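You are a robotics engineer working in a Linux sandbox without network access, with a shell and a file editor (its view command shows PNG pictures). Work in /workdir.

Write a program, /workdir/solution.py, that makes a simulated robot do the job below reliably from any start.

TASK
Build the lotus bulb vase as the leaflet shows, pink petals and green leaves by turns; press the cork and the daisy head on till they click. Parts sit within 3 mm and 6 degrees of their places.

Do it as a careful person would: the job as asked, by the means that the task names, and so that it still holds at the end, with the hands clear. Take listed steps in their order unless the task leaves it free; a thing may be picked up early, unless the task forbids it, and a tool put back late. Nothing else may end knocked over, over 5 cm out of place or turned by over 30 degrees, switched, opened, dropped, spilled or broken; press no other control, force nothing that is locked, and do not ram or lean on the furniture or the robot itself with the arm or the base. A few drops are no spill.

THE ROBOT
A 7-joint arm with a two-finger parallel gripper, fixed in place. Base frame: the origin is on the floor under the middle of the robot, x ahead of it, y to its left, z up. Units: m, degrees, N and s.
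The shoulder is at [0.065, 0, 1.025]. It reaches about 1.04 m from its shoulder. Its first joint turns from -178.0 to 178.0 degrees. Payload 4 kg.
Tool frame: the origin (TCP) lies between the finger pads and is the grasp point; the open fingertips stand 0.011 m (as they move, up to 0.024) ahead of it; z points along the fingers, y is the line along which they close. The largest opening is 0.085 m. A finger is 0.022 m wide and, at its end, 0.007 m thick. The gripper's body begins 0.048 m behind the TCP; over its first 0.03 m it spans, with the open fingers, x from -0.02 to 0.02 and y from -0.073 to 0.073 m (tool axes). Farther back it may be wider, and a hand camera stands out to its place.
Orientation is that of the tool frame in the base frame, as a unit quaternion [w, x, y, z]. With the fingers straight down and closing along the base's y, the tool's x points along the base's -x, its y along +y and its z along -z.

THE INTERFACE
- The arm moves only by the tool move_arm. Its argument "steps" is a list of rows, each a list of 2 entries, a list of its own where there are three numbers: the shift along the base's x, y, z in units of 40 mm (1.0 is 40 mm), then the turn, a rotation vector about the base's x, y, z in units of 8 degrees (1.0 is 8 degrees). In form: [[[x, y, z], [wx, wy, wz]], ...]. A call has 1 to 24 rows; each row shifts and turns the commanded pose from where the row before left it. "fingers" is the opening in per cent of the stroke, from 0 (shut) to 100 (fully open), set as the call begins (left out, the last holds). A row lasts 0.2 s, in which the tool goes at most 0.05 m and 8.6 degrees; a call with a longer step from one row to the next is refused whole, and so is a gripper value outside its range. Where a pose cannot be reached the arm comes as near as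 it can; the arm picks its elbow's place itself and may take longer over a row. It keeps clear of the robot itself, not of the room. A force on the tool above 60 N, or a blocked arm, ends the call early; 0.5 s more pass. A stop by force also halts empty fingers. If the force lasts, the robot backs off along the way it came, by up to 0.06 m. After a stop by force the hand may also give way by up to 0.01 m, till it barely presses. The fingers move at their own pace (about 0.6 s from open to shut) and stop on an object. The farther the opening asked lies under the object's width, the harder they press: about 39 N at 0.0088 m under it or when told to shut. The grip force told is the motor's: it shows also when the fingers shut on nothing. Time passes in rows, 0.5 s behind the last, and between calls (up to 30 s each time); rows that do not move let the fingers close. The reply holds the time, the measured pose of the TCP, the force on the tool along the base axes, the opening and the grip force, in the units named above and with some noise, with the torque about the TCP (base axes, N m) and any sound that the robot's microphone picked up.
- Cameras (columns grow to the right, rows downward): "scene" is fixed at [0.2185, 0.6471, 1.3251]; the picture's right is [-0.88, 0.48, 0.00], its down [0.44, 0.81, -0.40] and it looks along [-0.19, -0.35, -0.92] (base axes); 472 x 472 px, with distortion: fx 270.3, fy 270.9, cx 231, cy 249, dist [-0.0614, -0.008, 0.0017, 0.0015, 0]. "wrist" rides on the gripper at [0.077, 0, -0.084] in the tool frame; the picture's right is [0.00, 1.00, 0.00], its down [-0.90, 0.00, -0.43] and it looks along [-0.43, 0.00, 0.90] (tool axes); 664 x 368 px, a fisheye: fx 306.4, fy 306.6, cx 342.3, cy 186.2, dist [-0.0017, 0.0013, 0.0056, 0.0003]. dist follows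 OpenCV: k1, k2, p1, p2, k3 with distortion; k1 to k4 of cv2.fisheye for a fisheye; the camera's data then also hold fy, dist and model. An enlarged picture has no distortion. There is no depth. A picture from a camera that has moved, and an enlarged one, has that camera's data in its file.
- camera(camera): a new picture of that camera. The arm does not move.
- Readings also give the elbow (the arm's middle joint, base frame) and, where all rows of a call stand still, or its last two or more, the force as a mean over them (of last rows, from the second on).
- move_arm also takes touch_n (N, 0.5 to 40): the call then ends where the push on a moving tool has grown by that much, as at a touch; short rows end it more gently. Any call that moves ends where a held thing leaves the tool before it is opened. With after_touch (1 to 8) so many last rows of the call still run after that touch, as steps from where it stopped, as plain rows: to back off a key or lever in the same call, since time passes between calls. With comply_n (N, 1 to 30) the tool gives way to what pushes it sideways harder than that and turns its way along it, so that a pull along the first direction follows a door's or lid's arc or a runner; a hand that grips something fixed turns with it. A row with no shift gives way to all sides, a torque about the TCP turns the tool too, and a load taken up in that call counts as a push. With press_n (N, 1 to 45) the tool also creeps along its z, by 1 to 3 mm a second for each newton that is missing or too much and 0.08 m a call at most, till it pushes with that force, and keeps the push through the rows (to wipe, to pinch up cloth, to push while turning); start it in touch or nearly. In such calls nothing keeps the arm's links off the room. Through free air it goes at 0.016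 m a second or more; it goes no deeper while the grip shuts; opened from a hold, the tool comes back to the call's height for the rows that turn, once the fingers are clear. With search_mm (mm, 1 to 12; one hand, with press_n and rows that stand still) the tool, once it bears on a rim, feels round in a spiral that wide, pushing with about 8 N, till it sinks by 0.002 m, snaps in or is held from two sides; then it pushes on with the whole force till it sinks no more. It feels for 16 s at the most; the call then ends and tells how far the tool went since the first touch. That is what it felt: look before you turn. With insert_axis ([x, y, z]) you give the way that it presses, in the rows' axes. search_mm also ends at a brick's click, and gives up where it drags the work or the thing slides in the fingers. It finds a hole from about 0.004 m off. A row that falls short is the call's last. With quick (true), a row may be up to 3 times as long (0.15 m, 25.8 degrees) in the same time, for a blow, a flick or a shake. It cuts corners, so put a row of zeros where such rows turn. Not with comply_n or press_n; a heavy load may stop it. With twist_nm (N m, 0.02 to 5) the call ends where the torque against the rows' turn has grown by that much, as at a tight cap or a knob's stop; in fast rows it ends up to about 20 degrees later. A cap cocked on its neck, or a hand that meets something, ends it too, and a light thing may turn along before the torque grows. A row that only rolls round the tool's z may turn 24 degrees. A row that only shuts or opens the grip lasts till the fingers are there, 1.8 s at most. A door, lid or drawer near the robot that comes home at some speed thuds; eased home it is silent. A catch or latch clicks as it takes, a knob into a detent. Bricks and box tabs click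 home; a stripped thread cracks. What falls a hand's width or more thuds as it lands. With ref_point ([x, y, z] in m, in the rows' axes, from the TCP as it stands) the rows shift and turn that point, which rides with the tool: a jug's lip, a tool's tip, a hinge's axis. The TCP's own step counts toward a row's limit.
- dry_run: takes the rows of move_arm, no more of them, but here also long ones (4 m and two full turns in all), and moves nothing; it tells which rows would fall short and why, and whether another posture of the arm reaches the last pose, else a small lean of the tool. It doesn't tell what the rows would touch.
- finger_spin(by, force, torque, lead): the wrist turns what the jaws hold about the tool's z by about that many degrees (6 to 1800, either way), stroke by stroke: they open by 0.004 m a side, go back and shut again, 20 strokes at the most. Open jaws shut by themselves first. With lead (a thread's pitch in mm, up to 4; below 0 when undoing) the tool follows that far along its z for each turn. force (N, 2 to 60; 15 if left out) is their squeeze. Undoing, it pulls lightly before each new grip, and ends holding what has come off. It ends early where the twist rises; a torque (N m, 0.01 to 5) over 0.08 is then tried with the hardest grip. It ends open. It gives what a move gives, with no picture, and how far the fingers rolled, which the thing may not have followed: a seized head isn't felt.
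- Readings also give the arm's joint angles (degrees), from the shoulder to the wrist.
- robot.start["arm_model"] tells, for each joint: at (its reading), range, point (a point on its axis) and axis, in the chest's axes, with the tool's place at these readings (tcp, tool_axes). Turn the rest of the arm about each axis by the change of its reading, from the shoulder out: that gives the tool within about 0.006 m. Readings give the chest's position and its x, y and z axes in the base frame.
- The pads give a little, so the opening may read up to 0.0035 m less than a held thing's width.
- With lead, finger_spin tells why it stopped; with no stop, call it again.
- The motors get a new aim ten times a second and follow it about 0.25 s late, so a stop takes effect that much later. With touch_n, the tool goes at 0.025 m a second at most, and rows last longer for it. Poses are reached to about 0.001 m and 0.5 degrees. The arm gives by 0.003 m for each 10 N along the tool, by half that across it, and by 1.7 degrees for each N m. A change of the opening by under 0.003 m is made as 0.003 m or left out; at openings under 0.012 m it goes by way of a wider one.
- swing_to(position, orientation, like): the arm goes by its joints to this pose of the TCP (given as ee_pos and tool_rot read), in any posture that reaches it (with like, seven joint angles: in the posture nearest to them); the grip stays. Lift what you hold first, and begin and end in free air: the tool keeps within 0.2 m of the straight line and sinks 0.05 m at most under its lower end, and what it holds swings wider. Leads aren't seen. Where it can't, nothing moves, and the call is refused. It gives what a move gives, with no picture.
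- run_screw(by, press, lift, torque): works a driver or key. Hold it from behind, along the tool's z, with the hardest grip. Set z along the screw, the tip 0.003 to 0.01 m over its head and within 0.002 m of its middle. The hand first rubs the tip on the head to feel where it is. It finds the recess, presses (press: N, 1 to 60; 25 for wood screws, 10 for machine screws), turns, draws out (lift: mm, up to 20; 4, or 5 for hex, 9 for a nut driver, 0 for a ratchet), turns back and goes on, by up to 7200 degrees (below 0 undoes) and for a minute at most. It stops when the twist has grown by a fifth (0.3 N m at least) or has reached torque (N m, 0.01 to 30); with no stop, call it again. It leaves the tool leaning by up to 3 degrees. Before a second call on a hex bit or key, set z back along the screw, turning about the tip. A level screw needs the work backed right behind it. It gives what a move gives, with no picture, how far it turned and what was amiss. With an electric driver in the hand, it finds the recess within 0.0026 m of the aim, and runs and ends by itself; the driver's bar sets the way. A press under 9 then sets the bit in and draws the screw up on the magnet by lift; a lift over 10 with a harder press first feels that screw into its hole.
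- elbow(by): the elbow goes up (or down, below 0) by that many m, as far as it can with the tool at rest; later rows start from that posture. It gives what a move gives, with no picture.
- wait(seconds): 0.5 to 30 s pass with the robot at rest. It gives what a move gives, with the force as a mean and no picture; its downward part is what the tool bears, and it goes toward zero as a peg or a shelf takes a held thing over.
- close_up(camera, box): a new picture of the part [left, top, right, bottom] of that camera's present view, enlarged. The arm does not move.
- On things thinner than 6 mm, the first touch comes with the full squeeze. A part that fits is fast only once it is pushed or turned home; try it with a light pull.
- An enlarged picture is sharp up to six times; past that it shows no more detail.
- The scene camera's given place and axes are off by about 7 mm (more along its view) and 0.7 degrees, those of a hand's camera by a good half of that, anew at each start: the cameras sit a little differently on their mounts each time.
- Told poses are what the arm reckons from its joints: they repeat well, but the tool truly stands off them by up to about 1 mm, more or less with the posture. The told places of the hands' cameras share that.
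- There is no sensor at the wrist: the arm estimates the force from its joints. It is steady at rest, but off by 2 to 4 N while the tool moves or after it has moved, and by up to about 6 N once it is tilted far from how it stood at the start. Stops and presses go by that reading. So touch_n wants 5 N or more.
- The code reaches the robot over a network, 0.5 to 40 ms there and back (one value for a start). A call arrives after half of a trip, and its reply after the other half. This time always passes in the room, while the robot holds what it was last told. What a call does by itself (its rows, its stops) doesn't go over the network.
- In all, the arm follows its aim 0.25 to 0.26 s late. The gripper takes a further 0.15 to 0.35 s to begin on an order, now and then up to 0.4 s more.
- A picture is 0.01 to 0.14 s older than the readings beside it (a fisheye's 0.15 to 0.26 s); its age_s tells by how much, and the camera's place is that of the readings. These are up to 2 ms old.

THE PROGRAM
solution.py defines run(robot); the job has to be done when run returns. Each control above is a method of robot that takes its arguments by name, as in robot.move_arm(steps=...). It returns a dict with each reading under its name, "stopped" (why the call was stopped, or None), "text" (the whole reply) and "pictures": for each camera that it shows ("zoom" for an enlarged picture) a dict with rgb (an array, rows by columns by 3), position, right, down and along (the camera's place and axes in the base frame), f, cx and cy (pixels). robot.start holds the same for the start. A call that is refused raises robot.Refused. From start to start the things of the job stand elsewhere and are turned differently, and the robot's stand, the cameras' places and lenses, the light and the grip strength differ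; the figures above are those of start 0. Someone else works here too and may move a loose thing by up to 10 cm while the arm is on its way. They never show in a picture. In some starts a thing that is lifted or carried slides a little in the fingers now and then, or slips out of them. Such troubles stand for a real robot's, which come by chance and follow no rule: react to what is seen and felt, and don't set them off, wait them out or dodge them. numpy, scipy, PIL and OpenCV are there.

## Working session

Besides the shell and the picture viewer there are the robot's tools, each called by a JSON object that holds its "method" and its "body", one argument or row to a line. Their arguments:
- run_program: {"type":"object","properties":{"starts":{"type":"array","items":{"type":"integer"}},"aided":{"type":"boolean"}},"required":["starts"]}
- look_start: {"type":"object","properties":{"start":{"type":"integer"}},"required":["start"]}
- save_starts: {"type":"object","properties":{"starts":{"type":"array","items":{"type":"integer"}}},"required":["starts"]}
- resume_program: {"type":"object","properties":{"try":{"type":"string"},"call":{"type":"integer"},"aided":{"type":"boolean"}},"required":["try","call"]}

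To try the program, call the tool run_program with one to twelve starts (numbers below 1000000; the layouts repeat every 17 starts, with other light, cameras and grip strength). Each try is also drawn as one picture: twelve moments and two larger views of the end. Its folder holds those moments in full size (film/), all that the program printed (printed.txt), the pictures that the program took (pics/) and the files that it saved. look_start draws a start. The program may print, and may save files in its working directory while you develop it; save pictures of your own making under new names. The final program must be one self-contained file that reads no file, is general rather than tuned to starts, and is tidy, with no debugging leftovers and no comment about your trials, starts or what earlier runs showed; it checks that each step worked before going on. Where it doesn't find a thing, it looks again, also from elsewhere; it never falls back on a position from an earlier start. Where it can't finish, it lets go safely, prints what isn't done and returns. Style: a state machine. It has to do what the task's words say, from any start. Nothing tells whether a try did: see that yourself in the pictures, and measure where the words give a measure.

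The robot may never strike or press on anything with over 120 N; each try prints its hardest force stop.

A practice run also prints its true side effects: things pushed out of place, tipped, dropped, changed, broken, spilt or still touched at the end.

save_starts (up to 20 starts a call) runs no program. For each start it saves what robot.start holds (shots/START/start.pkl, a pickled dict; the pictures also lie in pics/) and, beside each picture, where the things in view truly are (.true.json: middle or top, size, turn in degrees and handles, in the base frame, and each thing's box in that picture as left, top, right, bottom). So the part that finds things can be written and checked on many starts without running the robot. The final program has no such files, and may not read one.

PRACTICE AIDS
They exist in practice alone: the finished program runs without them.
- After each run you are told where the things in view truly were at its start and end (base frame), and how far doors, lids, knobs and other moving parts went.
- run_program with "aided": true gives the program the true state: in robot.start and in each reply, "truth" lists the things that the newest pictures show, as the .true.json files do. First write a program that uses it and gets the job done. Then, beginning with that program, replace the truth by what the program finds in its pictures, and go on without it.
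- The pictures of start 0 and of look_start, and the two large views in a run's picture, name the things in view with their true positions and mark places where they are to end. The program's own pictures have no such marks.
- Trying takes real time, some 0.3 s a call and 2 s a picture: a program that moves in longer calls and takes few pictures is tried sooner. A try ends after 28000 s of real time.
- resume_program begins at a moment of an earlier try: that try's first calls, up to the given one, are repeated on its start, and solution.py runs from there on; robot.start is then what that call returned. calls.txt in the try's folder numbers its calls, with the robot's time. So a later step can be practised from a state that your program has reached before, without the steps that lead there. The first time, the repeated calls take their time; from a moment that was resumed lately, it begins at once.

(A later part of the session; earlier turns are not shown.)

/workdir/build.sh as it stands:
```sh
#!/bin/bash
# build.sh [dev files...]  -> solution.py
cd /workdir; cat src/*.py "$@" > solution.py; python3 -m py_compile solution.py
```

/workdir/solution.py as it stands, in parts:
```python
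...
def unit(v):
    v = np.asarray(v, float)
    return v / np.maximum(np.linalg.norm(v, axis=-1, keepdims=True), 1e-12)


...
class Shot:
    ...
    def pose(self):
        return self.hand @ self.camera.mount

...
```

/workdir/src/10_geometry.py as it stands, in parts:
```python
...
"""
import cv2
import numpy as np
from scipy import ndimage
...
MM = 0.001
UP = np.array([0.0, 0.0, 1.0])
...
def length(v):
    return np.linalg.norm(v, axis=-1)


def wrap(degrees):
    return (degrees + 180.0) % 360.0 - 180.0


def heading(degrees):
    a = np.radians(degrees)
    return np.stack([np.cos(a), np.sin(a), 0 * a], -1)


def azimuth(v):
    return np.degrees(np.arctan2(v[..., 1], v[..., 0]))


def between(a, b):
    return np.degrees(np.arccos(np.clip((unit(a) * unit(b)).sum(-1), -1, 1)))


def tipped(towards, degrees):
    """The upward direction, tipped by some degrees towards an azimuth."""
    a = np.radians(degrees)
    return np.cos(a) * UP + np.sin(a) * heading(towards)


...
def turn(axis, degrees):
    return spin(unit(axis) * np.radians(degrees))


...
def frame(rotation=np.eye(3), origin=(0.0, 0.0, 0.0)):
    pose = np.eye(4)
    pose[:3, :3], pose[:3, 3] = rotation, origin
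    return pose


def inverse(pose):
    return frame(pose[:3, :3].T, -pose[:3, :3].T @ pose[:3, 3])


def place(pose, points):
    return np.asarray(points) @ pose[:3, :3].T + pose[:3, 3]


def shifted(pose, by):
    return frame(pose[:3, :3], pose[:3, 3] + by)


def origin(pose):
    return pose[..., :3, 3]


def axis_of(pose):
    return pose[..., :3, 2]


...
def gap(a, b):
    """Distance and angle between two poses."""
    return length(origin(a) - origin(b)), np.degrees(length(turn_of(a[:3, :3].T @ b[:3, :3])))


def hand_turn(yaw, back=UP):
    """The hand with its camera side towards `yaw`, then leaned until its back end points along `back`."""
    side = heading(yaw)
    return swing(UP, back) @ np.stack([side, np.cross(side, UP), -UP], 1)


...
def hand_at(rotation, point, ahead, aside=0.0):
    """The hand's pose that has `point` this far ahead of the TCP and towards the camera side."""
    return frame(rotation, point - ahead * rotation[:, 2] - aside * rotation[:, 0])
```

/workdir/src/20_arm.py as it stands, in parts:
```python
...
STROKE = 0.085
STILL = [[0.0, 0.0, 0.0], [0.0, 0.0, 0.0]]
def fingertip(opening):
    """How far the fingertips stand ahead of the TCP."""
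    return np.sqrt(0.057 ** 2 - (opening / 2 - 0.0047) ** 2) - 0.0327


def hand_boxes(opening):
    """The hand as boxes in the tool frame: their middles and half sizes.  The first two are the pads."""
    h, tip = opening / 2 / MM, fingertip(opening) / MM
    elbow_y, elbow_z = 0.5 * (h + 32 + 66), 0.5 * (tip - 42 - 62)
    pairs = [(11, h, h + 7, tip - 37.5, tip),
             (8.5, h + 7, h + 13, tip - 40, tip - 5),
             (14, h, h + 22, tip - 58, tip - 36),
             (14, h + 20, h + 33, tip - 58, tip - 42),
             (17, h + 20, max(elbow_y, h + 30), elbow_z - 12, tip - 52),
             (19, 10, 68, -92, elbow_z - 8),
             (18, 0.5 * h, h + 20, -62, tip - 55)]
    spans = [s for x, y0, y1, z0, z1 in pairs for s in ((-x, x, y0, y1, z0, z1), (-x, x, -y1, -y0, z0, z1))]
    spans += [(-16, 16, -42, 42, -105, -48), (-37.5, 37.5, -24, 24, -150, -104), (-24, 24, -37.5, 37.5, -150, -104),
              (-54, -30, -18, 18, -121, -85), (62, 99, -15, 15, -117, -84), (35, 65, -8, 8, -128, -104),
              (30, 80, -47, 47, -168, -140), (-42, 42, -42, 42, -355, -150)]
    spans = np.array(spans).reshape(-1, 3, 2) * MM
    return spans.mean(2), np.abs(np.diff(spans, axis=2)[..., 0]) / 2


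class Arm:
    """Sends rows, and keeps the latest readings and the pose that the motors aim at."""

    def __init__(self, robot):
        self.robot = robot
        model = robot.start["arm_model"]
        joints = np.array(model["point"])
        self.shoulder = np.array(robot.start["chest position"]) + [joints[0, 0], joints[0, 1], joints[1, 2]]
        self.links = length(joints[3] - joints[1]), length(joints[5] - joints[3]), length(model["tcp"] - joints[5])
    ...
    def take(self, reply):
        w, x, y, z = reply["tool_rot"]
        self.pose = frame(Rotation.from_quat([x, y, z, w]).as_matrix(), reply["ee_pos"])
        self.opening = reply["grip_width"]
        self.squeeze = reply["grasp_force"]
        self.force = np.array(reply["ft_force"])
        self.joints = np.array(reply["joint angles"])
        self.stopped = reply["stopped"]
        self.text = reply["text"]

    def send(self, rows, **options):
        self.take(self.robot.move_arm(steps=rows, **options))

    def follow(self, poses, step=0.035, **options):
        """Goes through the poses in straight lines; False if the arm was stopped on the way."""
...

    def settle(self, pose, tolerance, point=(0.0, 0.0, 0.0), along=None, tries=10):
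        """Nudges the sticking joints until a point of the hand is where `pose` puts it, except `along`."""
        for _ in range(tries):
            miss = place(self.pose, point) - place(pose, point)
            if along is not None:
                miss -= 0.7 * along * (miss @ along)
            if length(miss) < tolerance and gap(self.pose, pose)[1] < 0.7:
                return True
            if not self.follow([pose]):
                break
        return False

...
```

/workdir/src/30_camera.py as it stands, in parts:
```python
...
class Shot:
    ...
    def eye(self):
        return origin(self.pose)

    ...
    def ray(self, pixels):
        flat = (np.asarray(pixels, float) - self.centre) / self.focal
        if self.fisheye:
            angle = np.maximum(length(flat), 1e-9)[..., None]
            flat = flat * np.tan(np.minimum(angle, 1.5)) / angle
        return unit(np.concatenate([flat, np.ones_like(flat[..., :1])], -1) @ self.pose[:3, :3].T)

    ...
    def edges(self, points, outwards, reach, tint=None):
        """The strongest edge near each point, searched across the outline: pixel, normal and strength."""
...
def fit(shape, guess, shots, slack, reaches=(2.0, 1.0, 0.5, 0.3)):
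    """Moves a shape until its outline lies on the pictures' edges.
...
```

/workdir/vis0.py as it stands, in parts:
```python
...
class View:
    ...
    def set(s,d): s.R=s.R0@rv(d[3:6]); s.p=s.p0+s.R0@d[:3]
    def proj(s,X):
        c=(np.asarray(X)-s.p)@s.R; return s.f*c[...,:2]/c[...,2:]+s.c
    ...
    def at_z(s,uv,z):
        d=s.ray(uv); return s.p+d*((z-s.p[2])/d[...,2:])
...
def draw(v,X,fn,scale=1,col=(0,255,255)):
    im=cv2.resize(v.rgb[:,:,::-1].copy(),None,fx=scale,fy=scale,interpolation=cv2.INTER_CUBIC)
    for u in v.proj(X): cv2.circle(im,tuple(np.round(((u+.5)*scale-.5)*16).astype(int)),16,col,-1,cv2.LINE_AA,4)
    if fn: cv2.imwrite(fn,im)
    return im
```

View /workdir/tmp/m.png

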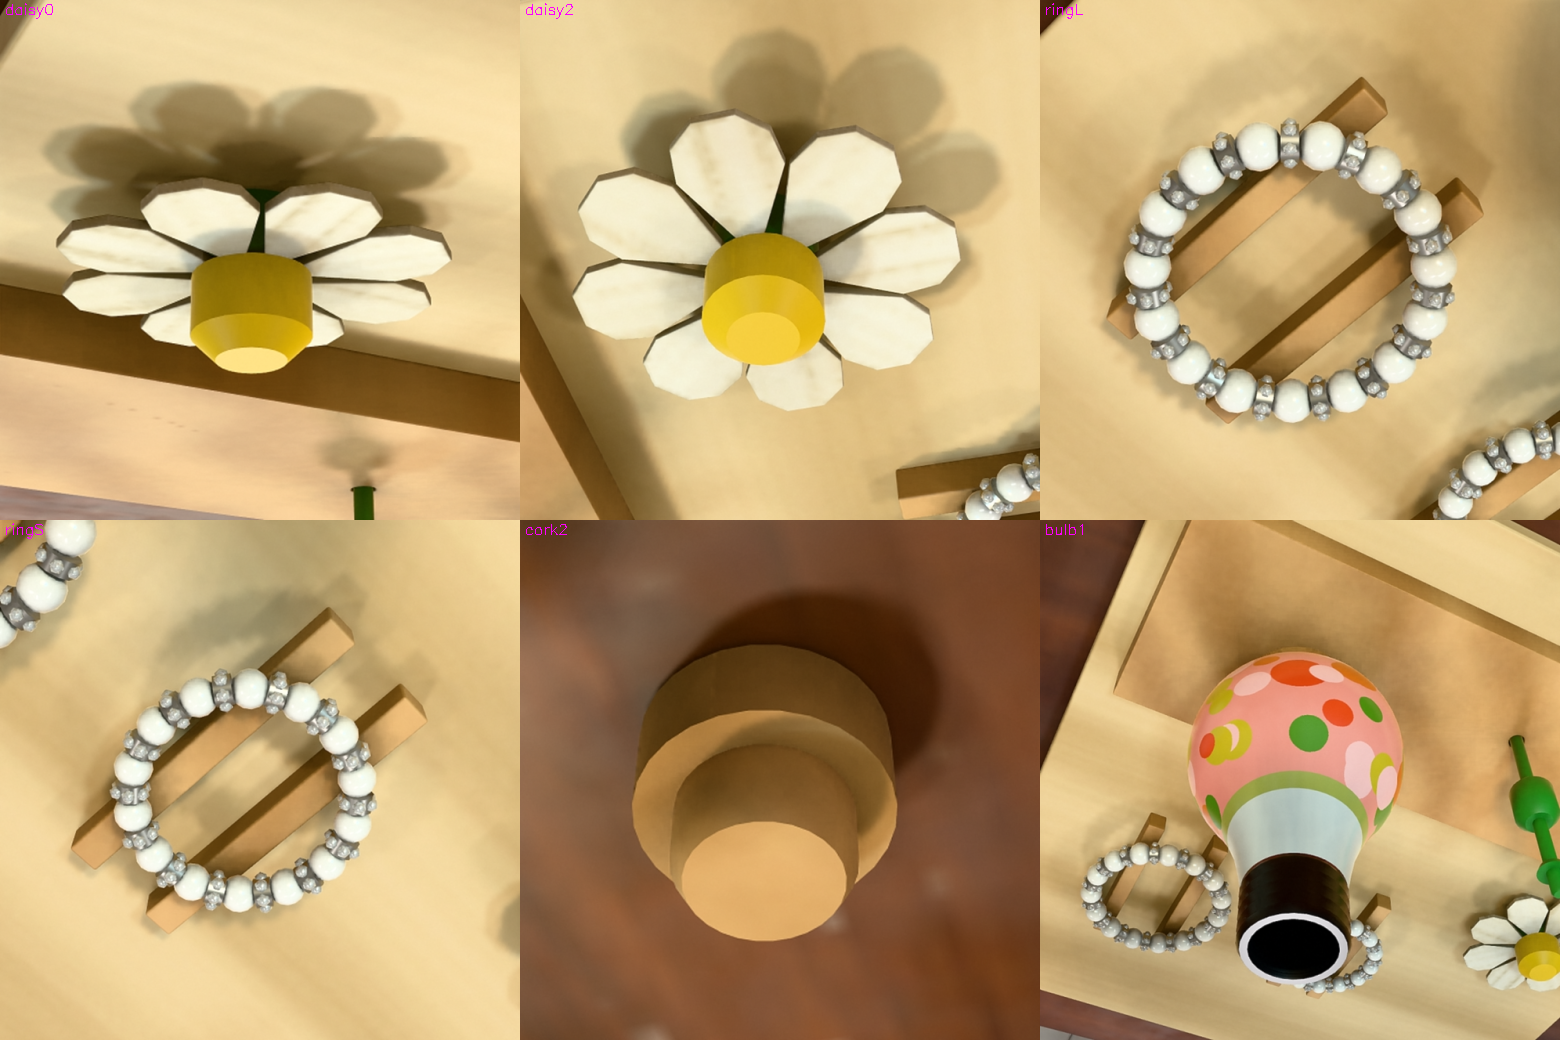

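```bash
cd /workdir; cat > t.py <<'E'
from prof0 import *
r='runs/009_start1/'
# daisy petals
V=[View(r+f'daisy{i}.pkl') for i in (0,1,2)]; [v.set(d1) for v in V]
def poly(p):
    side=np.array([(p[0],p[1]),(p[2],p[3]),(p[4],p[5]),(p[6],p[7])]); return np.r_[side*[1,-1],side[::-1]]
def pts(y,v,mask=None):
    c=poly(y[:8]); P=[];T=[]
    for k in range(8):
        a=y[8]+k*np.pi/4; R=np.array([[np.cos(a),np.sin(a)],[-np.sin(a),np.cos(a)]]); q=c@R
        for i in range(7):
            s=np.array([.25,.5,.75])[:,None] if i not in(0,6) else (np.array([.5,.65,.8]) if i==0 else np.array([.2,.35,.5]))[:,None]
            P.append(np.c_[q[i]+s*(q[i+1]-q[i])+y[9:11],np.full(3,768+y[11])]); T.append(np.tile(np.r_[unit(q[i+1]-q[i]),0],(3,1)))
    return np.concatenate(P)/1000,np.concatenate(T)
v=V[2]; k=664/520
for u in [(733,110),(686,122),(671,153),(773,127),(786,160),(709,113),(759,115),(854,127),(817,133),(890,147),(901,178)]:
    X=v.at_z(np.array([u[0]-520,u[1]])*k,.779)*1000-[546.5,157,0]; print(u,np.hypot(*X[:2]).round(1),np.degrees(np.arctan2(X[1],X[0])).round(1))
E
python3 t.py; sed -n 1,200p runs/009_start14/printed.txt | head; cat runs/009_start14/solution.py | tail -30
```

```text
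(733, 110) 28.5 -51.9
(686, 122) 28.3 -39.1
(671, 153) 24.9 -30.3
(773, 127) 25.7 -62.4
(786, 160) 20.7 -67.7
(709, 113) 28.7 -45.7
(759, 115) 27.5 -58.5
(854, 127) 28.1 -84.1
(817, 133) 25.6 -75.3
(890, 147) 27.8 -95.9
(901, 178) 25.2 -105.9
bulb0 [-0.54  0.13  0.2 ] [42.4, 54.8, 9.5, 49.2, 5.1, 68.5, 120.6] [ 76.5    0.47 -84.71]
bulb1 [-0.69  0.09  0.1 ] [44.2, 55.0, 47.3, 61.1, -50.9, 70.3, -119.6] [ 76.22  -0.33 -84.42]
bulb2 [-0.6   0.   -0.13] [32.6, 71.6, 25.3, 8.6, -24.8, 101.1, 151.1] [ 76.12   0.37 -84.89]
    y0=(yaw_of(a.R)-az(a.p))%360-360+az(a.p); y1=(yaw_of(R)-az(p))%360-360+az(p)
    if a.p[2]<zs: a.go([a.p[0],a.p[1],zs])
    p0=a.p; p1=np.array([p[0],p[1],max(zs,p[2])]); z0=a.R[:,2]; n=int(abs(y1-y0)/90)+1
    for k in range(1,n+1):
        t=k/n; a.go(p0+(p1-p0)*t,lean(y0+(y1-y0)*t,z0+(R[:,2]-z0)*t))
    a.go(p,R)
def run(robot):
    np.set_printoptions(precision=2,suppress=True,linewidth=200)
    a=Arm(robot)
    T={t['name']:np.array(t['centre']) for t in robot.start['truth']}
    def view(X,az,el,dist,name,size):
        h=np.array([np.cos(np.radians(az)),np.sin(np.radians(az)),0]); al=h*np.cos(np.radians(el))-np.array([0,0,np.sin(np.radians(el))])
        R=look_R(al,up=-h); p=np.array(X)-al*dist-R@CAM
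        travel(a,p,R); a.last=robot.wait(seconds=0.5); half=int(306*size/dist)
        P=a.pic(name,box=[342-half,186-half,342+half,186+half])
        print(name,(a.p-p)*1000,a.last['joint angles'],a.R.T@(P['position']-a.p)*1000)
    if robot.start['ee_pos'][0]>0.3:
        for i,(az,el) in enumerate([(-60,25),(-110,45),(120,50)]):
            view(T['cork'],az+(0 if i else -60),el,.2 if i==0 else .15,f'cork{i}',.025)
            view(T['daisy head'],az+(0 if i else 130),el,.2 if i==0 else .16,f'daisy{i}',.035)
            view(T['flower stem']+[0,0,.005],az+(0 if i else 130),el+5,.22,f'stem{i}',.045)
            view(T['dabbed bulb'],az+(0 if i else 130),el+5,.25,f'bulb{i}',.065)
        view(T['large pearl ring'],-90,65,.18,'ringL',.04)
        view(T['small pearl ring'],-90,65,.18,'ringS',.04)
        view([.186,.478,.812],128,35,.22,'petal0',.06)
        view([.186,.478,.812],160,35,.22,'petal1',.06)
        view([.154,.519,.801],-32,45,.22,'leaf0',.06)
    else:
        for i,(az,el) in enumerate([(-20,50),(60,50),(0,65)]):
            view(T['dabbed bulb'],az,el,.22,f'bulb{i}',.065)
```

```bash
cd /workdir; cat >> t.py <<'E'
y=np.r_[8,2.6,19.2,7.6,24.6,6.8,28.3,3.2,np.radians(-45.5),546.5,157,11]
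V=[V[0],V[2],V[1]]; E=np.zeros((3,3))
for w in (10,6,4,3):
    O=[]
    for v,e in zip(V,E):
        X,T=pts(y,v); X=X+e/1000; u,n,ok=edges(v,X,T,w)
        rel=X-np.r_[y[9:11],768+y[11]]/1000; d=unit(v.p-X)
        hid=np.array([ (np.hypot(*(rel+d*s)[:,:2].T)<.009)&((d*s)[:,2]<.011) for s in np.arange(0,.03,.001)]).any(0)
        out=np.cross(T,[0,0,1]); O.append((u,n,ok&~hid&((out*d).sum(1)<0)))
    def res(z):
        return np.r_[np.concatenate([((v.proj(pts(z,v)[0]+e/1000)-u)*n).sum(1)[ok] for v,(u,n,ok),e in zip(V,O,z[12:].reshape(-1,3))]),z[12:]/.3,(z[0]-8)*10]
    z=least_squares(res,np.r_[y,E.ravel()],loss='cauchy').x; y=z[:12]; E=z[12:].reshape(-1,3); print(y,np.median(abs(res(z))))
I=[cv2.resize(draw(v,pts(y,v)[0]+e/1000,None),(450,450),interpolation=cv2.INTER_AREA) for v,e in zip(V,E)]
# lying bulb: calibrate roughly from the sphere
r='runs/009_start14/'; V=[View(r+f'bulb{i}.pkl') for i in (0,1,2)]
k=664/400
P={'foot':[(1263-1200,577-400),(252,898-800),(490-400,907-800)],'ball':[(1390-1200,590-400),(221,977-800),(589-400,977-800)]}
def tri(U,dd):
    A=0;b=0
    for v,u in zip(V,U):
        v.set(dd); d=v.ray(np.array(u)*k); M=np.eye(3)-np.outer(d,d); A=A+M; b=b+M@v.p
    X=np.linalg.solve(A,b); return X,np.concatenate([v.proj(X)-np.array(u)*k for v,u in zip(V,U)])
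dd=least_squares(lambda d:np.r_[tri(P['foot'],np.r_[d,0,0,0]/1000)[1],tri(P['ball'],np.r_[d,0,0,0]/1000)[1],(tri(P['ball'],np.r_[d,0,0,0]/1000)[0][2]-.79)*5000,(d-[0,0,-8])*.5],np.zeros(3)).x
dd=np.r_[dd,0,0,0]/1000; F=tri(P['foot'],dd)[0]; B=tri(P['ball'],dd)[0]; print(dd*1000,F,B,np.linalg.norm(B-F))
pr=[(10.7,0),(11.7,1.5),(11.7,10),(17.5,10),(17.5,13),(15,13),(15,15.5)]+[(30*np.cos(t),41+30*np.sin(t)) for t in np.radians(np.arange(-55,41,9.5))]+[(19,69),(16.2,76),(14.4,83),(13.4,88),(12.9,91),(12.9,108.4),(12.2,110)]
I+=fit('bulb',[r+f'bulb{i}.pkl' for i in (0,1,2)],pr,[0,3,4],F,B-F,dd,tilt=True,ws=(14,10,8,5,4,3),sig=.5)
cv2.imwrite('tmp/m.png',np.vstack([np.hstack(I[:3]),np.hstack(I[3:])]))
E
python3 t.py | tail -8
```

```text
(901, 178) 25.2 -105.9
[  8.      2.006  18.973   7.481  24.451   6.725  27.895   2.971  -0.816 546.4   157.649  10.368] 0.22023126758387246
[  8.      1.977  18.948   7.482  24.456   6.732  27.908   2.976  -0.817 546.424 157.701  10.354] 0.1585799656534279
[  8.      1.975  18.945   7.484  24.457   6.735  27.911   2.983  -0.817 546.423 157.697  10.352] 0.16391127192432337
[  8.      1.961  18.937   7.486  24.466   6.727  27.911   2.982  -0.817 546.426 157.7    10.352] 0.14184544803767055
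[-3.461  2.52  -7.34   0.     0.     0.   ] [0.647 0.329 0.804] [0.675 0.36  0.79 ] 0.043708138146673306
bulb [645.788 328.856 806.583] [ 0.65   0.713 -0.265] 0.15968390497725124 [-1.344  0.834  0.    -0.082 -2.25  -0.426  0.255 -0.031  0.427]
[[10.98, -0.85], [12.04, 0.7], [12.0, 10.0], [16.97, 9.18], [15.03, 15.22], [15.0, 13.0], [15.0, 15.5], [17.18, 16.46], [20.99, 19.67], [24.23, 23.37], [26.84, 27.7], [28.73, 32.23], [29.82, 37.06], [30.15, 42.11], [29.61, 46.97], [28.23, 51.89], [26.18, 56.25], [23.33, 60.48], [18.81, 68.92], [16.05, 76.09], [14.31, 82.96], [13.46, 88.02], [12.86, 91.19], [13.1, 108.17], [11.93, 109.79]]
```

View /workdir/tmp/m.png

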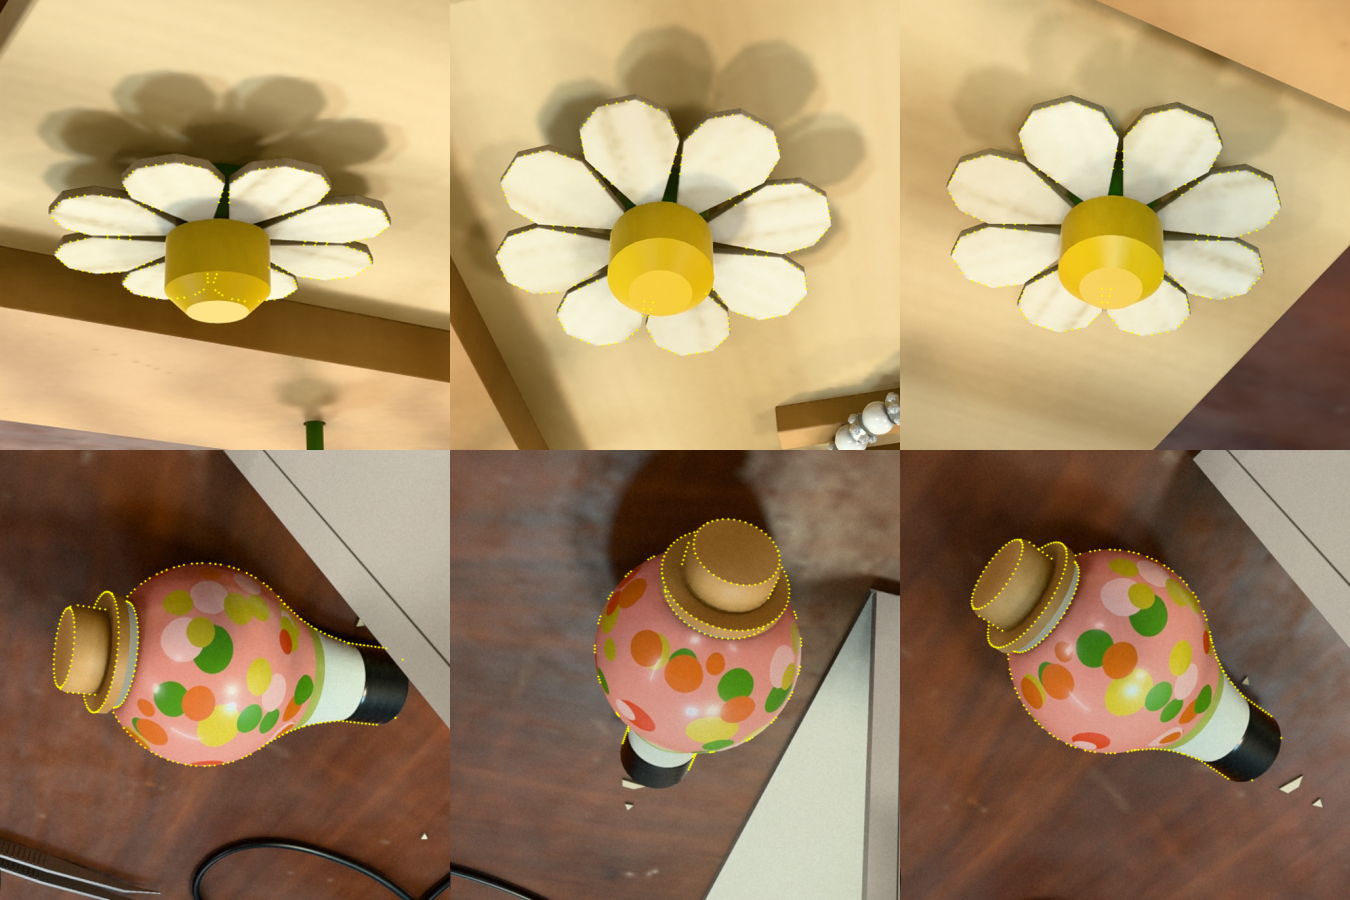

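```bash
cd /workdir
python3 - <<'E'
import re
s=open('src/10_geometry.py').read()
s=s.replace('import cv2\n','from collections import namedtuple\nfrom functools import lru_cache\nfrom itertools import product\n\nimport cv2\n')
s=s.replace('''def place(pose, points):
    return np.asarray(points) @ pose[:3, :3].T + pose[:3, 3]
''','''def place(pose, points):
    return np.asarray(points) @ pose[:3, :3].T + pose[:3, 3]


def place_balls(pose, balls):
    return np.c_[place(pose, balls[:, :3]), balls[:, 3]]
''')
s=s.replace('''def origin(pose):''','''def along(pose, by):
    return shifted(pose, by * axis_of(pose))


def yawed(degrees, at=(0.0, 0.0, 0.0)):
    return frame(turn(UP, degrees), at)


def origin(pose):''')
open('src/10_geometry.py','w').write(s)
s=open('src/20_arm.py').read()
s=s.replace('''def hand_boxes(opening):''','''@lru_cache(None)
def hand_boxes(opening):''')
s=s.replace('''class Arm:''','''@lru_cache(None)
def hand_dots(opening):
    """Points along the edges of the hand's boxes."""
    dots = []
    for middle, half in zip(*hand_boxes(opening)):
        counts = 2 + (half / (4 * MM if middle[2] > -0.04 else 10 * MM)).astype(int)
        grid = np.array(list(product(*[np.linspace(-1, 1, count) for count in counts])))
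        dots.append(middle + half * grid[(np.abs(grid) == 1).sum(1) >= 2])
    return np.concatenate(dots)


def box_gaps(balls, opening):
    """The gap between each ball (last axis: x, y, z in the tool frame, and radius) and each box of the hand."""
    middles, halves = hand_boxes(opening)
    beyond = np.abs(balls[..., None, :3] - middles) - halves
    return length(np.maximum(beyond, 0)) + np.minimum(beyond.max(-1), 0) - balls[..., 3:]


class Arm:''')
s=s.replace('self.opening = reply["grip_width"]','self.opening = round(reply["grip_width"], 4)')
s=s.replace('''        self.joints = np.array(reply["joint angles"])
''','''        self.joints = np.array(reply["joint angles"])
        self.elbow = np.array(reply["elbow"])
''')
i=s.index('    def settle(')
s=s[:i]+'''    def settle(self, pose, tolerance, point=(0.0, 0.0, 0.0), axis=np.zeros(3), tries=8):
        """Nudges the sticking joints until a point of the hand is where `pose` puts it, above all across `axis`."""
        for _ in range(tries):
            miss = place(self.pose, point) - place(pose, point)
            if length(miss - 0.7 * axis * (miss @ axis)) < tolerance and gap(self.pose, pose)[1] < 0.7:
                return
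            if not self.follow([pose]):
                return

    def grip(self, opening):
        self.send([STILL] * 3, fingers=float(np.clip(100 * opening / STROKE, 0, 100)))

    def press(self, axis, force, rows=2, **options):
        self.send([STILL] * rows, press_n=force, insert_axis=axis.tolist(), **options)
        self.aim = self.pose

    def rest(self):
        self.take(self.robot.wait(seconds=0.5))

    def raise_elbow(self):
        """Brings the elbow back up to the posture that `posture` reckons with."""
        if length(self.posture(self.pose)[0] - self.elbow) > 0.06:
            self.take(self.robot.elbow(by=0.3))
            self.aim = self.pose

    def posture(self, poses):
        """For hand poses, with the elbow up: its place, its bend, and the wrist's twist, flex and roll."""
        upper, fore, hand = self.links
        z, side = axis_of(poses), poses[..., :3, 0]
        wrist = origin(poses) - hand * z
        offset = wrist - self.shoulder
        outward = unit(offset * [1, 1, 0])
        bend = np.arccos(np.clip((length(offset) ** 2 - upper ** 2 - fore ** 2) / (2 * upper * fore), -1, 1))
        raised = np.radians(between(offset, UP)) - np.arctan2(fore * np.sin(bend), upper + fore * np.cos(bend))
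        elbow = self.shoulder + upper * (np.sin(raised)[..., None] * outward + np.cos(raised)[..., None] * UP)
        forearm = unit(wrist - elbow)
        hinge = unit(np.cross(forearm, z))
        roll = np.degrees(np.arctan2((side * hinge).sum(-1), -(side * np.cross(hinge, z)).sum(-1)))
        return elbow, np.degrees(bend), between(hinge, np.cross(UP, outward)), between(forearm, z), wrap(180 - roll)

    def ease(self, poses):
        """Degrees that the joints have to spare at these poses; below zero a pose is out of reach."""
        _, bend, twist, flex, roll = self.posture(poses)
        return np.min([bend - 18, 138 - bend, 115 - twist, flex - 14, 110 - flex, 170 - np.abs(roll)], 0)
'''
open('src/20_arm.py','w').write(s)
E
cat > src/40_shapes.py <<'E'


# ------------------------------------------------------------------------------------ shapes
# Sizes are written in mm.  Every shape stands on its own z axis.

Grip = namedtuple("Grip", "hand width opening cost")


def pinkness(rgb):
    return (0.5 * (rgb[..., 0] + rgb[..., 2]) - rgb[..., 1]) / (rgb.mean(-1) + 10)


def greenness(rgb):
    return (rgb[..., 1] - 0.7 * rgb[..., 0] - 0.3 * rgb[..., 2]) / (rgb.mean(-1) + 10)


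def darkness(rgb):
    return -np.log(rgb.mean(-1) + 20)


def line(a, b, outward, spacing):
    count = max(1, int(length(b - a) / spacing))
    share = (np.arange(count)[:, None] + 0.5) / count
    return a + share * (b - a), np.tile(unit(b - a), (count, 1)), np.tile(outward, (count, 1))


def circle(radius, height, spacing):
    outward = heading(np.linspace(0, 360, max(12, int(2 * np.pi * radius / spacing)), endpoint=False))
    return radius * outward + height * UP, np.cross(UP, outward), outward


def polygon(corners, spacing):
    """The sides of a level polygon whose corners run anticlockwise."""
    return [line(a, b, unit(np.cross(b - a, UP)), spacing) for a, b in zip(corners, np.roll(corners, -1, 0))]


def joined(pieces):
    return [np.concatenate(column) for column in zip(*pieces)]


def beads(points, radius):
    return np.c_[points, np.full(len(points), radius)]


def prism(corners):
    """The planes (normal, offset) that bound everything under a level polygon."""
    normals = unit(np.cross(np.roll(corners, -1, 0) - corners, UP))
    return np.r_[np.c_[normals, -(normals * corners).sum(1)], [[0, 0, 1, -corners[0, 2]]]]


class Shape:
    """What a thing looks like, what room it takes and how it may be held.

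    `outline(eye)` gives the edge points seen from a place, their tangents, and directions out of the shape.
    `balls` and `solids` fill it, `turns` leave it the same, and `rests` are the ways in which it may lie
    about: its tilt, its turn about its own axis, and how deep it stands in a holder.
    """
    tint = None
    balls, solids = np.zeros((0, 4)), ()
    turns = np.arange(0, 360, 15)
    grips, rests = (), ()

    def allow(self, height, width, depths, pitches, asides=(0,), side=0, cost=0.0):
        """Adds the grips across `width` at this height for which the hand clears the shape."""
        for depth, pitch, aside in product(depths, pitches, asides):
            rotation = turn(UP, side) @ turn([0, 1, 0], pitch) @ hand_turn(0)
            hand = hand_at(rotation, height * MM * UP, fingertip(width * MM) - depth * MM, aside * MM)
            gaps = box_gaps(place_balls(inverse(hand), self.balls), width * MM)
            if gaps[:, :2].min() > -0.6 * MM and gaps[:, 2:].min() > -0.1 * MM:
                awkward = (pitch / 45) ** 2 + 0.5 * (1 - depth / max(depths)) + abs(aside) / 10
                self.grips += (Grip(hand, width * MM, (width + 14) * MM, cost + awkward),)


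class Lathe(Shape):
    """A turned shape, given by (radius, height) from the foot up; `rims` are circles that show as edges."""

    def __init__(self, profile, rims, rests=()):
        self.profile, self.rests = np.array(profile) * MM, rests
        self.rims = joined([circle(radius * MM, height * MM, 1.2 * MM) for radius, height in rims])
        corners = np.r_[[[0, self.profile[0, 1]]], self.profile, [[0, self.profile[-1, 1]]]]
        corners = np.insert(corners, 1, 0, axis=1)
        skin = joined([line(a, b, unit(np.cross([0, 1, 0], b - a)), MM) for a, b in zip(corners, corners[1:])])
        self.flanks = [column[np.abs(skin[2][:, 0]) > 0.1] for column in skin]
        middles = np.arange(corners[0, 2] + 2 * MM, corners[-1, 2] - MM, 3 * MM)[:, None] * UP
        core = np.c_[middles, length(middles[:, None] - skin[0]).min(1)]
        outer = [(r, z) for r, z in rims if (r, z) in profile]
        self.balls = np.concatenate([core] + [beads(circle((r - 0.5) * MM, np.clip(z, 0.5, profile[-1][1] - 0.5) * MM,
                                                           4 * MM)[0], 0.5 * MM) for r, z in outer])

    def hides(self, points, eye):
        path = points[:, None] + unit(eye - points)[:, None] * MM * np.geomspace(0.6, 90, 40)[:, None]
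        radius = np.interp(path[..., 2], self.profile[:, 1] + 1e-9 * np.arange(len(self.profile)), self.profile[:, 0], 0, 0)
        return (length(path[..., :2]) < radius - 0.08 * MM).any(1)

    def pieces(self, eye):
        points, tangents, normals = self.flanks
        cosine = ((normals * points).sum(1) - normals[:, 2] * eye[2]) / (normals[:, 0] * length(eye[:2]) + 1e-12)
        edge = np.abs(cosine) < 1
        pieces = [self.rims]
        for sign in (-1, 1):
            outward = heading(azimuth(eye) + sign * np.degrees(np.arccos(cosine[edge])))
            pieces.append([column[edge, :1] * outward + column[edge, 2:] * UP for column in self.flanks])
        return pieces

    def outline(self, eye):
        columns = joined(self.pieces(eye))
        shown = ~self.hides(columns[0], eye)
        return [column[shown] for column in columns]


class Daisy(Lathe):
    """A hub and a boss, with eight flat petals between them."""
    RADIUS, UNDERSIDE, TOP = 28 * MM, 8.9 * MM, 10.4 * MM

    def __init__(self):
        super().__init__([(7, 0), (7, 10.4), (8.5, 10.4), (8.5, 18.5), (5, 22)], [(7, 0), (8.5, 18.5), (5, 22)],
                         [(0, 0, 0), (27, 22.5, 0), (153, 22.5, 0), (180, 0, 0)])
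        side = [(15, 5.5), (19, 7.5), (24.5, 6.75), (28, 3)]
        corners = np.array([(x, -y, 0) for x, y in side] + [(x, y, 0) for x, y in side[::-1]]) * MM
        petals = [place(yawed(45 * k), corners) for k in range(8)]
        self.petals = joined([piece for petal in petals for piece in polygon(petal, 1.6 * MM)[:-1]])
        middle = 0.5 * (self.UNDERSIDE + self.TOP)
        self.balls = np.concatenate([self.balls] + [beads(circle(r * MM, middle, 4 * MM)[0], 0.75 * MM)
                                                    for r in (12, 17, 22, 27.2)])

    def pieces(self, eye):
        points, tangents, outwards = self.petals
        return super().pieces(eye) + [(points + UP * (self.TOP if eye[2] > self.TOP else self.UNDERSIDE), tangents, outwards)]

    def hides(self, points, eye):
        share = (0.5 * (self.UNDERSIDE + self.TOP) - points[:, 2]) / (eye[2] - points[:, 2])
        crossing = points + share[:, None] * (eye - points)
        return super().hides(points, eye) | (share > 0) & (length(crossing[:, :2]) < self.RADIUS)


class Ring(Shape):
    """Fifteen pearls with spacers between them; the origin is the ring's middle."""
    rests = [(0, 0, 0)]

    def __init__(self, radius, pearl):
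        self.radius, self.pearl = radius * MM, pearl * MM
        self.balls = beads(self.radius * heading(np.arange(0, 360, 12)), self.pearl)

    def outline(self, eye):
        middles = self.balls[::2, :3]
        sight = unit(eye - middles)
        tangent = np.cross(UP, middles)
        across = unit(np.cross(tangent, sight))
        beside = np.cross(sight, across)
        pieces = []
        for angle in np.radians(np.add.outer([0, 180], [-30, -15, 0, 15, 30]).ravel()):
            outward = np.cos(angle) * across + np.sin(angle) * beside
            pieces.append((middles + self.pearl * outward, np.cross(sight, outward), outward))
        return joined(pieces)


class Stick(Shape):
    """A petal or leaf: x across its width, y through its thickness, z from its foot to its tip."""
    turns = np.array([0, 180])
    rests = [(0, 0, 10), (90, 90, 0)]

    def __init__(self, size, tint):
        self.size, self.tint = size * MM, tint
        side = [(9, 0), (9, size - 32), (7.8, size - 21), (5.5, size - 10.5)]
        corners = side + [(0, size)] + [(-x, z) for x, z in side[::-1]]
        self.corners = np.array([(x, 0, z) for x, z in corners]) * MM
        self.balls = np.array([(share * (np.interp(z, [z for _, z in corners[:5]], [x for x, _ in corners[:5]]) - 1), 0, z, 1)
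                               for z in np.linspace(1, size - 2, size // 5) for share in (-1, 0, 1)]) * MM

    def outline(self, eye):
        front = np.array([0, np.sign(eye[1]) * MM, 0])
        pieces = []
        for a, b in zip(self.corners, np.roll(self.corners, -1, 0)):
            outward = unit(np.cross([0, 1, 0], b - a))
            face = -front if outward @ (eye - a) > 0 else front
            pieces.append(line(a + face, b + face, outward, 0.6 * MM if a[2] == b[2] else 1.5 * MM))
        return joined(pieces)


class Disc(Shape):
    """The slotted disc; its origin is the middle of its top face, with a slot on its x axis."""
    RADIUS, THICKNESS, HUB, SLOT_RADIUS, SLOT_DEPTH, SLANT = 75 * MM, 20 * MM, 8 * MM, 50 * MM, 14.3 * MM, 20.0
    tint = staticmethod(darkness)

    def __init__(self, slots=range(8)):
        pieces = []
        for slot in slots:
            out, beside = heading(45.0 * slot), heading(45.0 * slot + 90)
            middle, half_width, half_length = 50.02 * MM * out, 1.32 * MM, 9.33 * MM
            for sign in (-1, 1):
                side, end = middle + sign * half_width * out, middle + sign * half_length * beside
                pieces.append(line(side - 8.5 * MM * beside, side + 8.5 * MM * beside, sign * out, 1.5 * MM))
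                pieces.append(line(end - 0.6 * MM * out, end + 0.6 * MM * out, sign * beside, 0.39 * MM))
        self.edges = joined(pieces)
        self.solids = [prism(circle(self.RADIUS, 0, 1)[0]), prism(circle(18 * MM, self.HUB, 1)[0])]

    def outline(self, eye):
        return self.edges

    @classmethod
    def seat(cls, slot):
        """A stick's pose at the bottom of a slot; its y axis points outwards."""
        out = heading(45.0 * slot)
        axis = tipped(45.0 * slot, cls.SLANT)
        across = np.cross(out, UP)
        return along(frame(np.stack([across, np.cross(axis, across), axis], 1), cls.SLOT_RADIUS * out), -cls.SLOT_DEPTH)


class Board(Shape):
    """A board with its holders, each given as x and y of its middle, its sizes along them, and its top."""
    SIZE, THICKNESS = (240, 260), 8

    def __init__(self, holders):
        slabs = [np.array([(x + i * a / 2, y + j * b / 2, top) for i, j in ((-1, -1), (1, -1), (1, 1), (-1, 1))]) * MM
                 for x, y, a, b, top in [(0, 0, *self.SIZE, self.THICKNESS)] + holders]
        self.solids = [prism(slab) for slab in slabs]
        self.edges = joined([piece for slab in slabs for piece in polygon(slab, 4 * MM)])

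    def outline(self, eye):
        return self.edges


class Leaflet(Shape):
    """The leaflet's A-frame; its origin is the middle of the printed face's lower edge, and y points behind."""
    WIDTH, DEPTH, HEIGHT, MARGIN = 0.42, 0.193, 0.265, 0.008

    def __init__(self):
        foot, ridge = np.array([self.WIDTH / 2, 0, 0]), np.array([0, self.DEPTH / 2, self.HEIGHT])
        front, back = unit(np.cross(foot, ridge)), unit(np.cross(foot, ridge)) * [1, -1, 1]
        planes = np.array([[*front, 0], [*back, -back @ ridge], [1, 0, 0, -foot[0]], [-1, 0, 0, -foot[0]], [*UP, -ridge[2]]])
        self.solids = [planes - [0, 0, 0, self.MARGIN]]
        self.edges = joined([line(-foot, foot, -ridge, 5 * MM), line(foot, foot + ridge, foot, 3 * MM),
                             line(-foot, ridge - foot, -foot, 3 * MM)])

    def outline(self, eye):
        return self.edges


PITCHES = np.arange(-70, 71, 10)
GLOBE = [(30 * np.cos(a), 41.5 + 30 * np.sin(a)) for a in np.radians(np.arange(-55, 41, 5))]

BULB = Lathe([(11, 0), (12, 1.5), (12, 10), (17, 10), (17, 12), (15, 12), (15, 15.5)] + GLOBE +
             [(19, 69), (16.2, 76), (14.4, 83), (13.4, 88), (12.9, 91), (12.9, 108.4), (12.2, 110)],
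             [(11, 0), (17, 10), (12.2, 110), (9.8, 110)], [(0, 0, 0), (0, 0, 10), (105, 0, 0)])
BULB.allow(100, 26, [8], [-20, -10, 0, 10, 20])
BULB.allow(41.5, 60, [8, 13], PITCHES, cost=0.5)

CORK = Lathe([(8, 0), (9.4, 2.5), (9.4, 10), (13.5, 10), (13.5, 20.8), (12.5, 22)],
             [(8, 0), (13.5, 10), (12.5, 22), (3.5, 22)], [(0, 0, 0), (67, 0, 0), (90, 0, 0), (180, 0, 0)])
CORK.allow(16, 27, [3, 4.5], PITCHES)
CORK.allow(16, 27, [3, 4.5], 180 + PITCHES)

STEM = Lathe([(2, 0), (2, 33), (4, 33), (6.5, 36.8), (6.5, 47), (4, 50), (2, 50), (2, 67), (3, 67), (4.5, 70), (2, 70), (2, 78)],
             [(2, 0), (6.5, 47), (4.5, 70), (2, 78)], [(0, 0, 12), (83, 0, 0), (95, 0, 0)])
STEM.tint = greenness
STEM.allow(42, 13, [3, 7], PITCHES, asides=(-6, 0, 6))

DAISY = Daisy()
DAISY.allow(15, 17, [2, 3.2], [-10, 0, 10])

LARGE_RING, SMALL_RING = Ring(23.5, 3.8), Ring(18.5, 3.0)
LARGE_RING.allow(0, 54.6, [3.0], [0])
SMALL_RING.allow(0, 43, [2.2, 4], [0])

PETAL, LEAF = Stick(88, pinkness), Stick(66, greenness)
PETAL.allow(50, 18, [6], np.arange(-40, 41, 10), side=90)
LEAF.allow(28, 18, [6], np.arange(-40, 41, 10), side=90)

PETAL_BOARD = Board([(0, 0, 200, 120, 18)])
TRIMMINGS_BOARD = Board([(-25, 65, 150, 80, 20)] + [(x, -45, 6, 64, 15) for x in (-75, -55, -4, 14)])
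E
./build.sh; python3 -c "
import time;t=time.time()
from solution import *
print(time.time()-t)
for n in 'BULB CORK STEM DAISY LARGE_RING SMALL_RING PETAL LEAF'.split():
    s=globals()[n]; print(n,len(s.balls),len(s.grips),sorted({round(between(-axis_of(g.hand),UP)) for g in s.grips}), len(s.outline(np.array([.1,.02,.15]))[0]))
print(len(hand_dots(.03)))
"
```

```text
0.8936448097229004
BULB 95 25 [0, 10, 20, 30, 40, 50, 60, 70] 281
CORK 57 60 [0, 10, 20, 30, 40, 50, 60, 70, 110, 120, 130, 140, 150, 160, 170, 180] 152
STEM 73 90 [0, 10, 20, 30, 40, 50, 60, 70] 210
DAISY 163 6 [0, 10] 238
LARGE_RING 30 1 [0] 150
SMALL_RING 30 2 [0] 150
PETAL 51 9 [0, 10, 20, 30, 40] 146
LEAF 39 9 [0, 10, 20, 30, 40] 116
680
```

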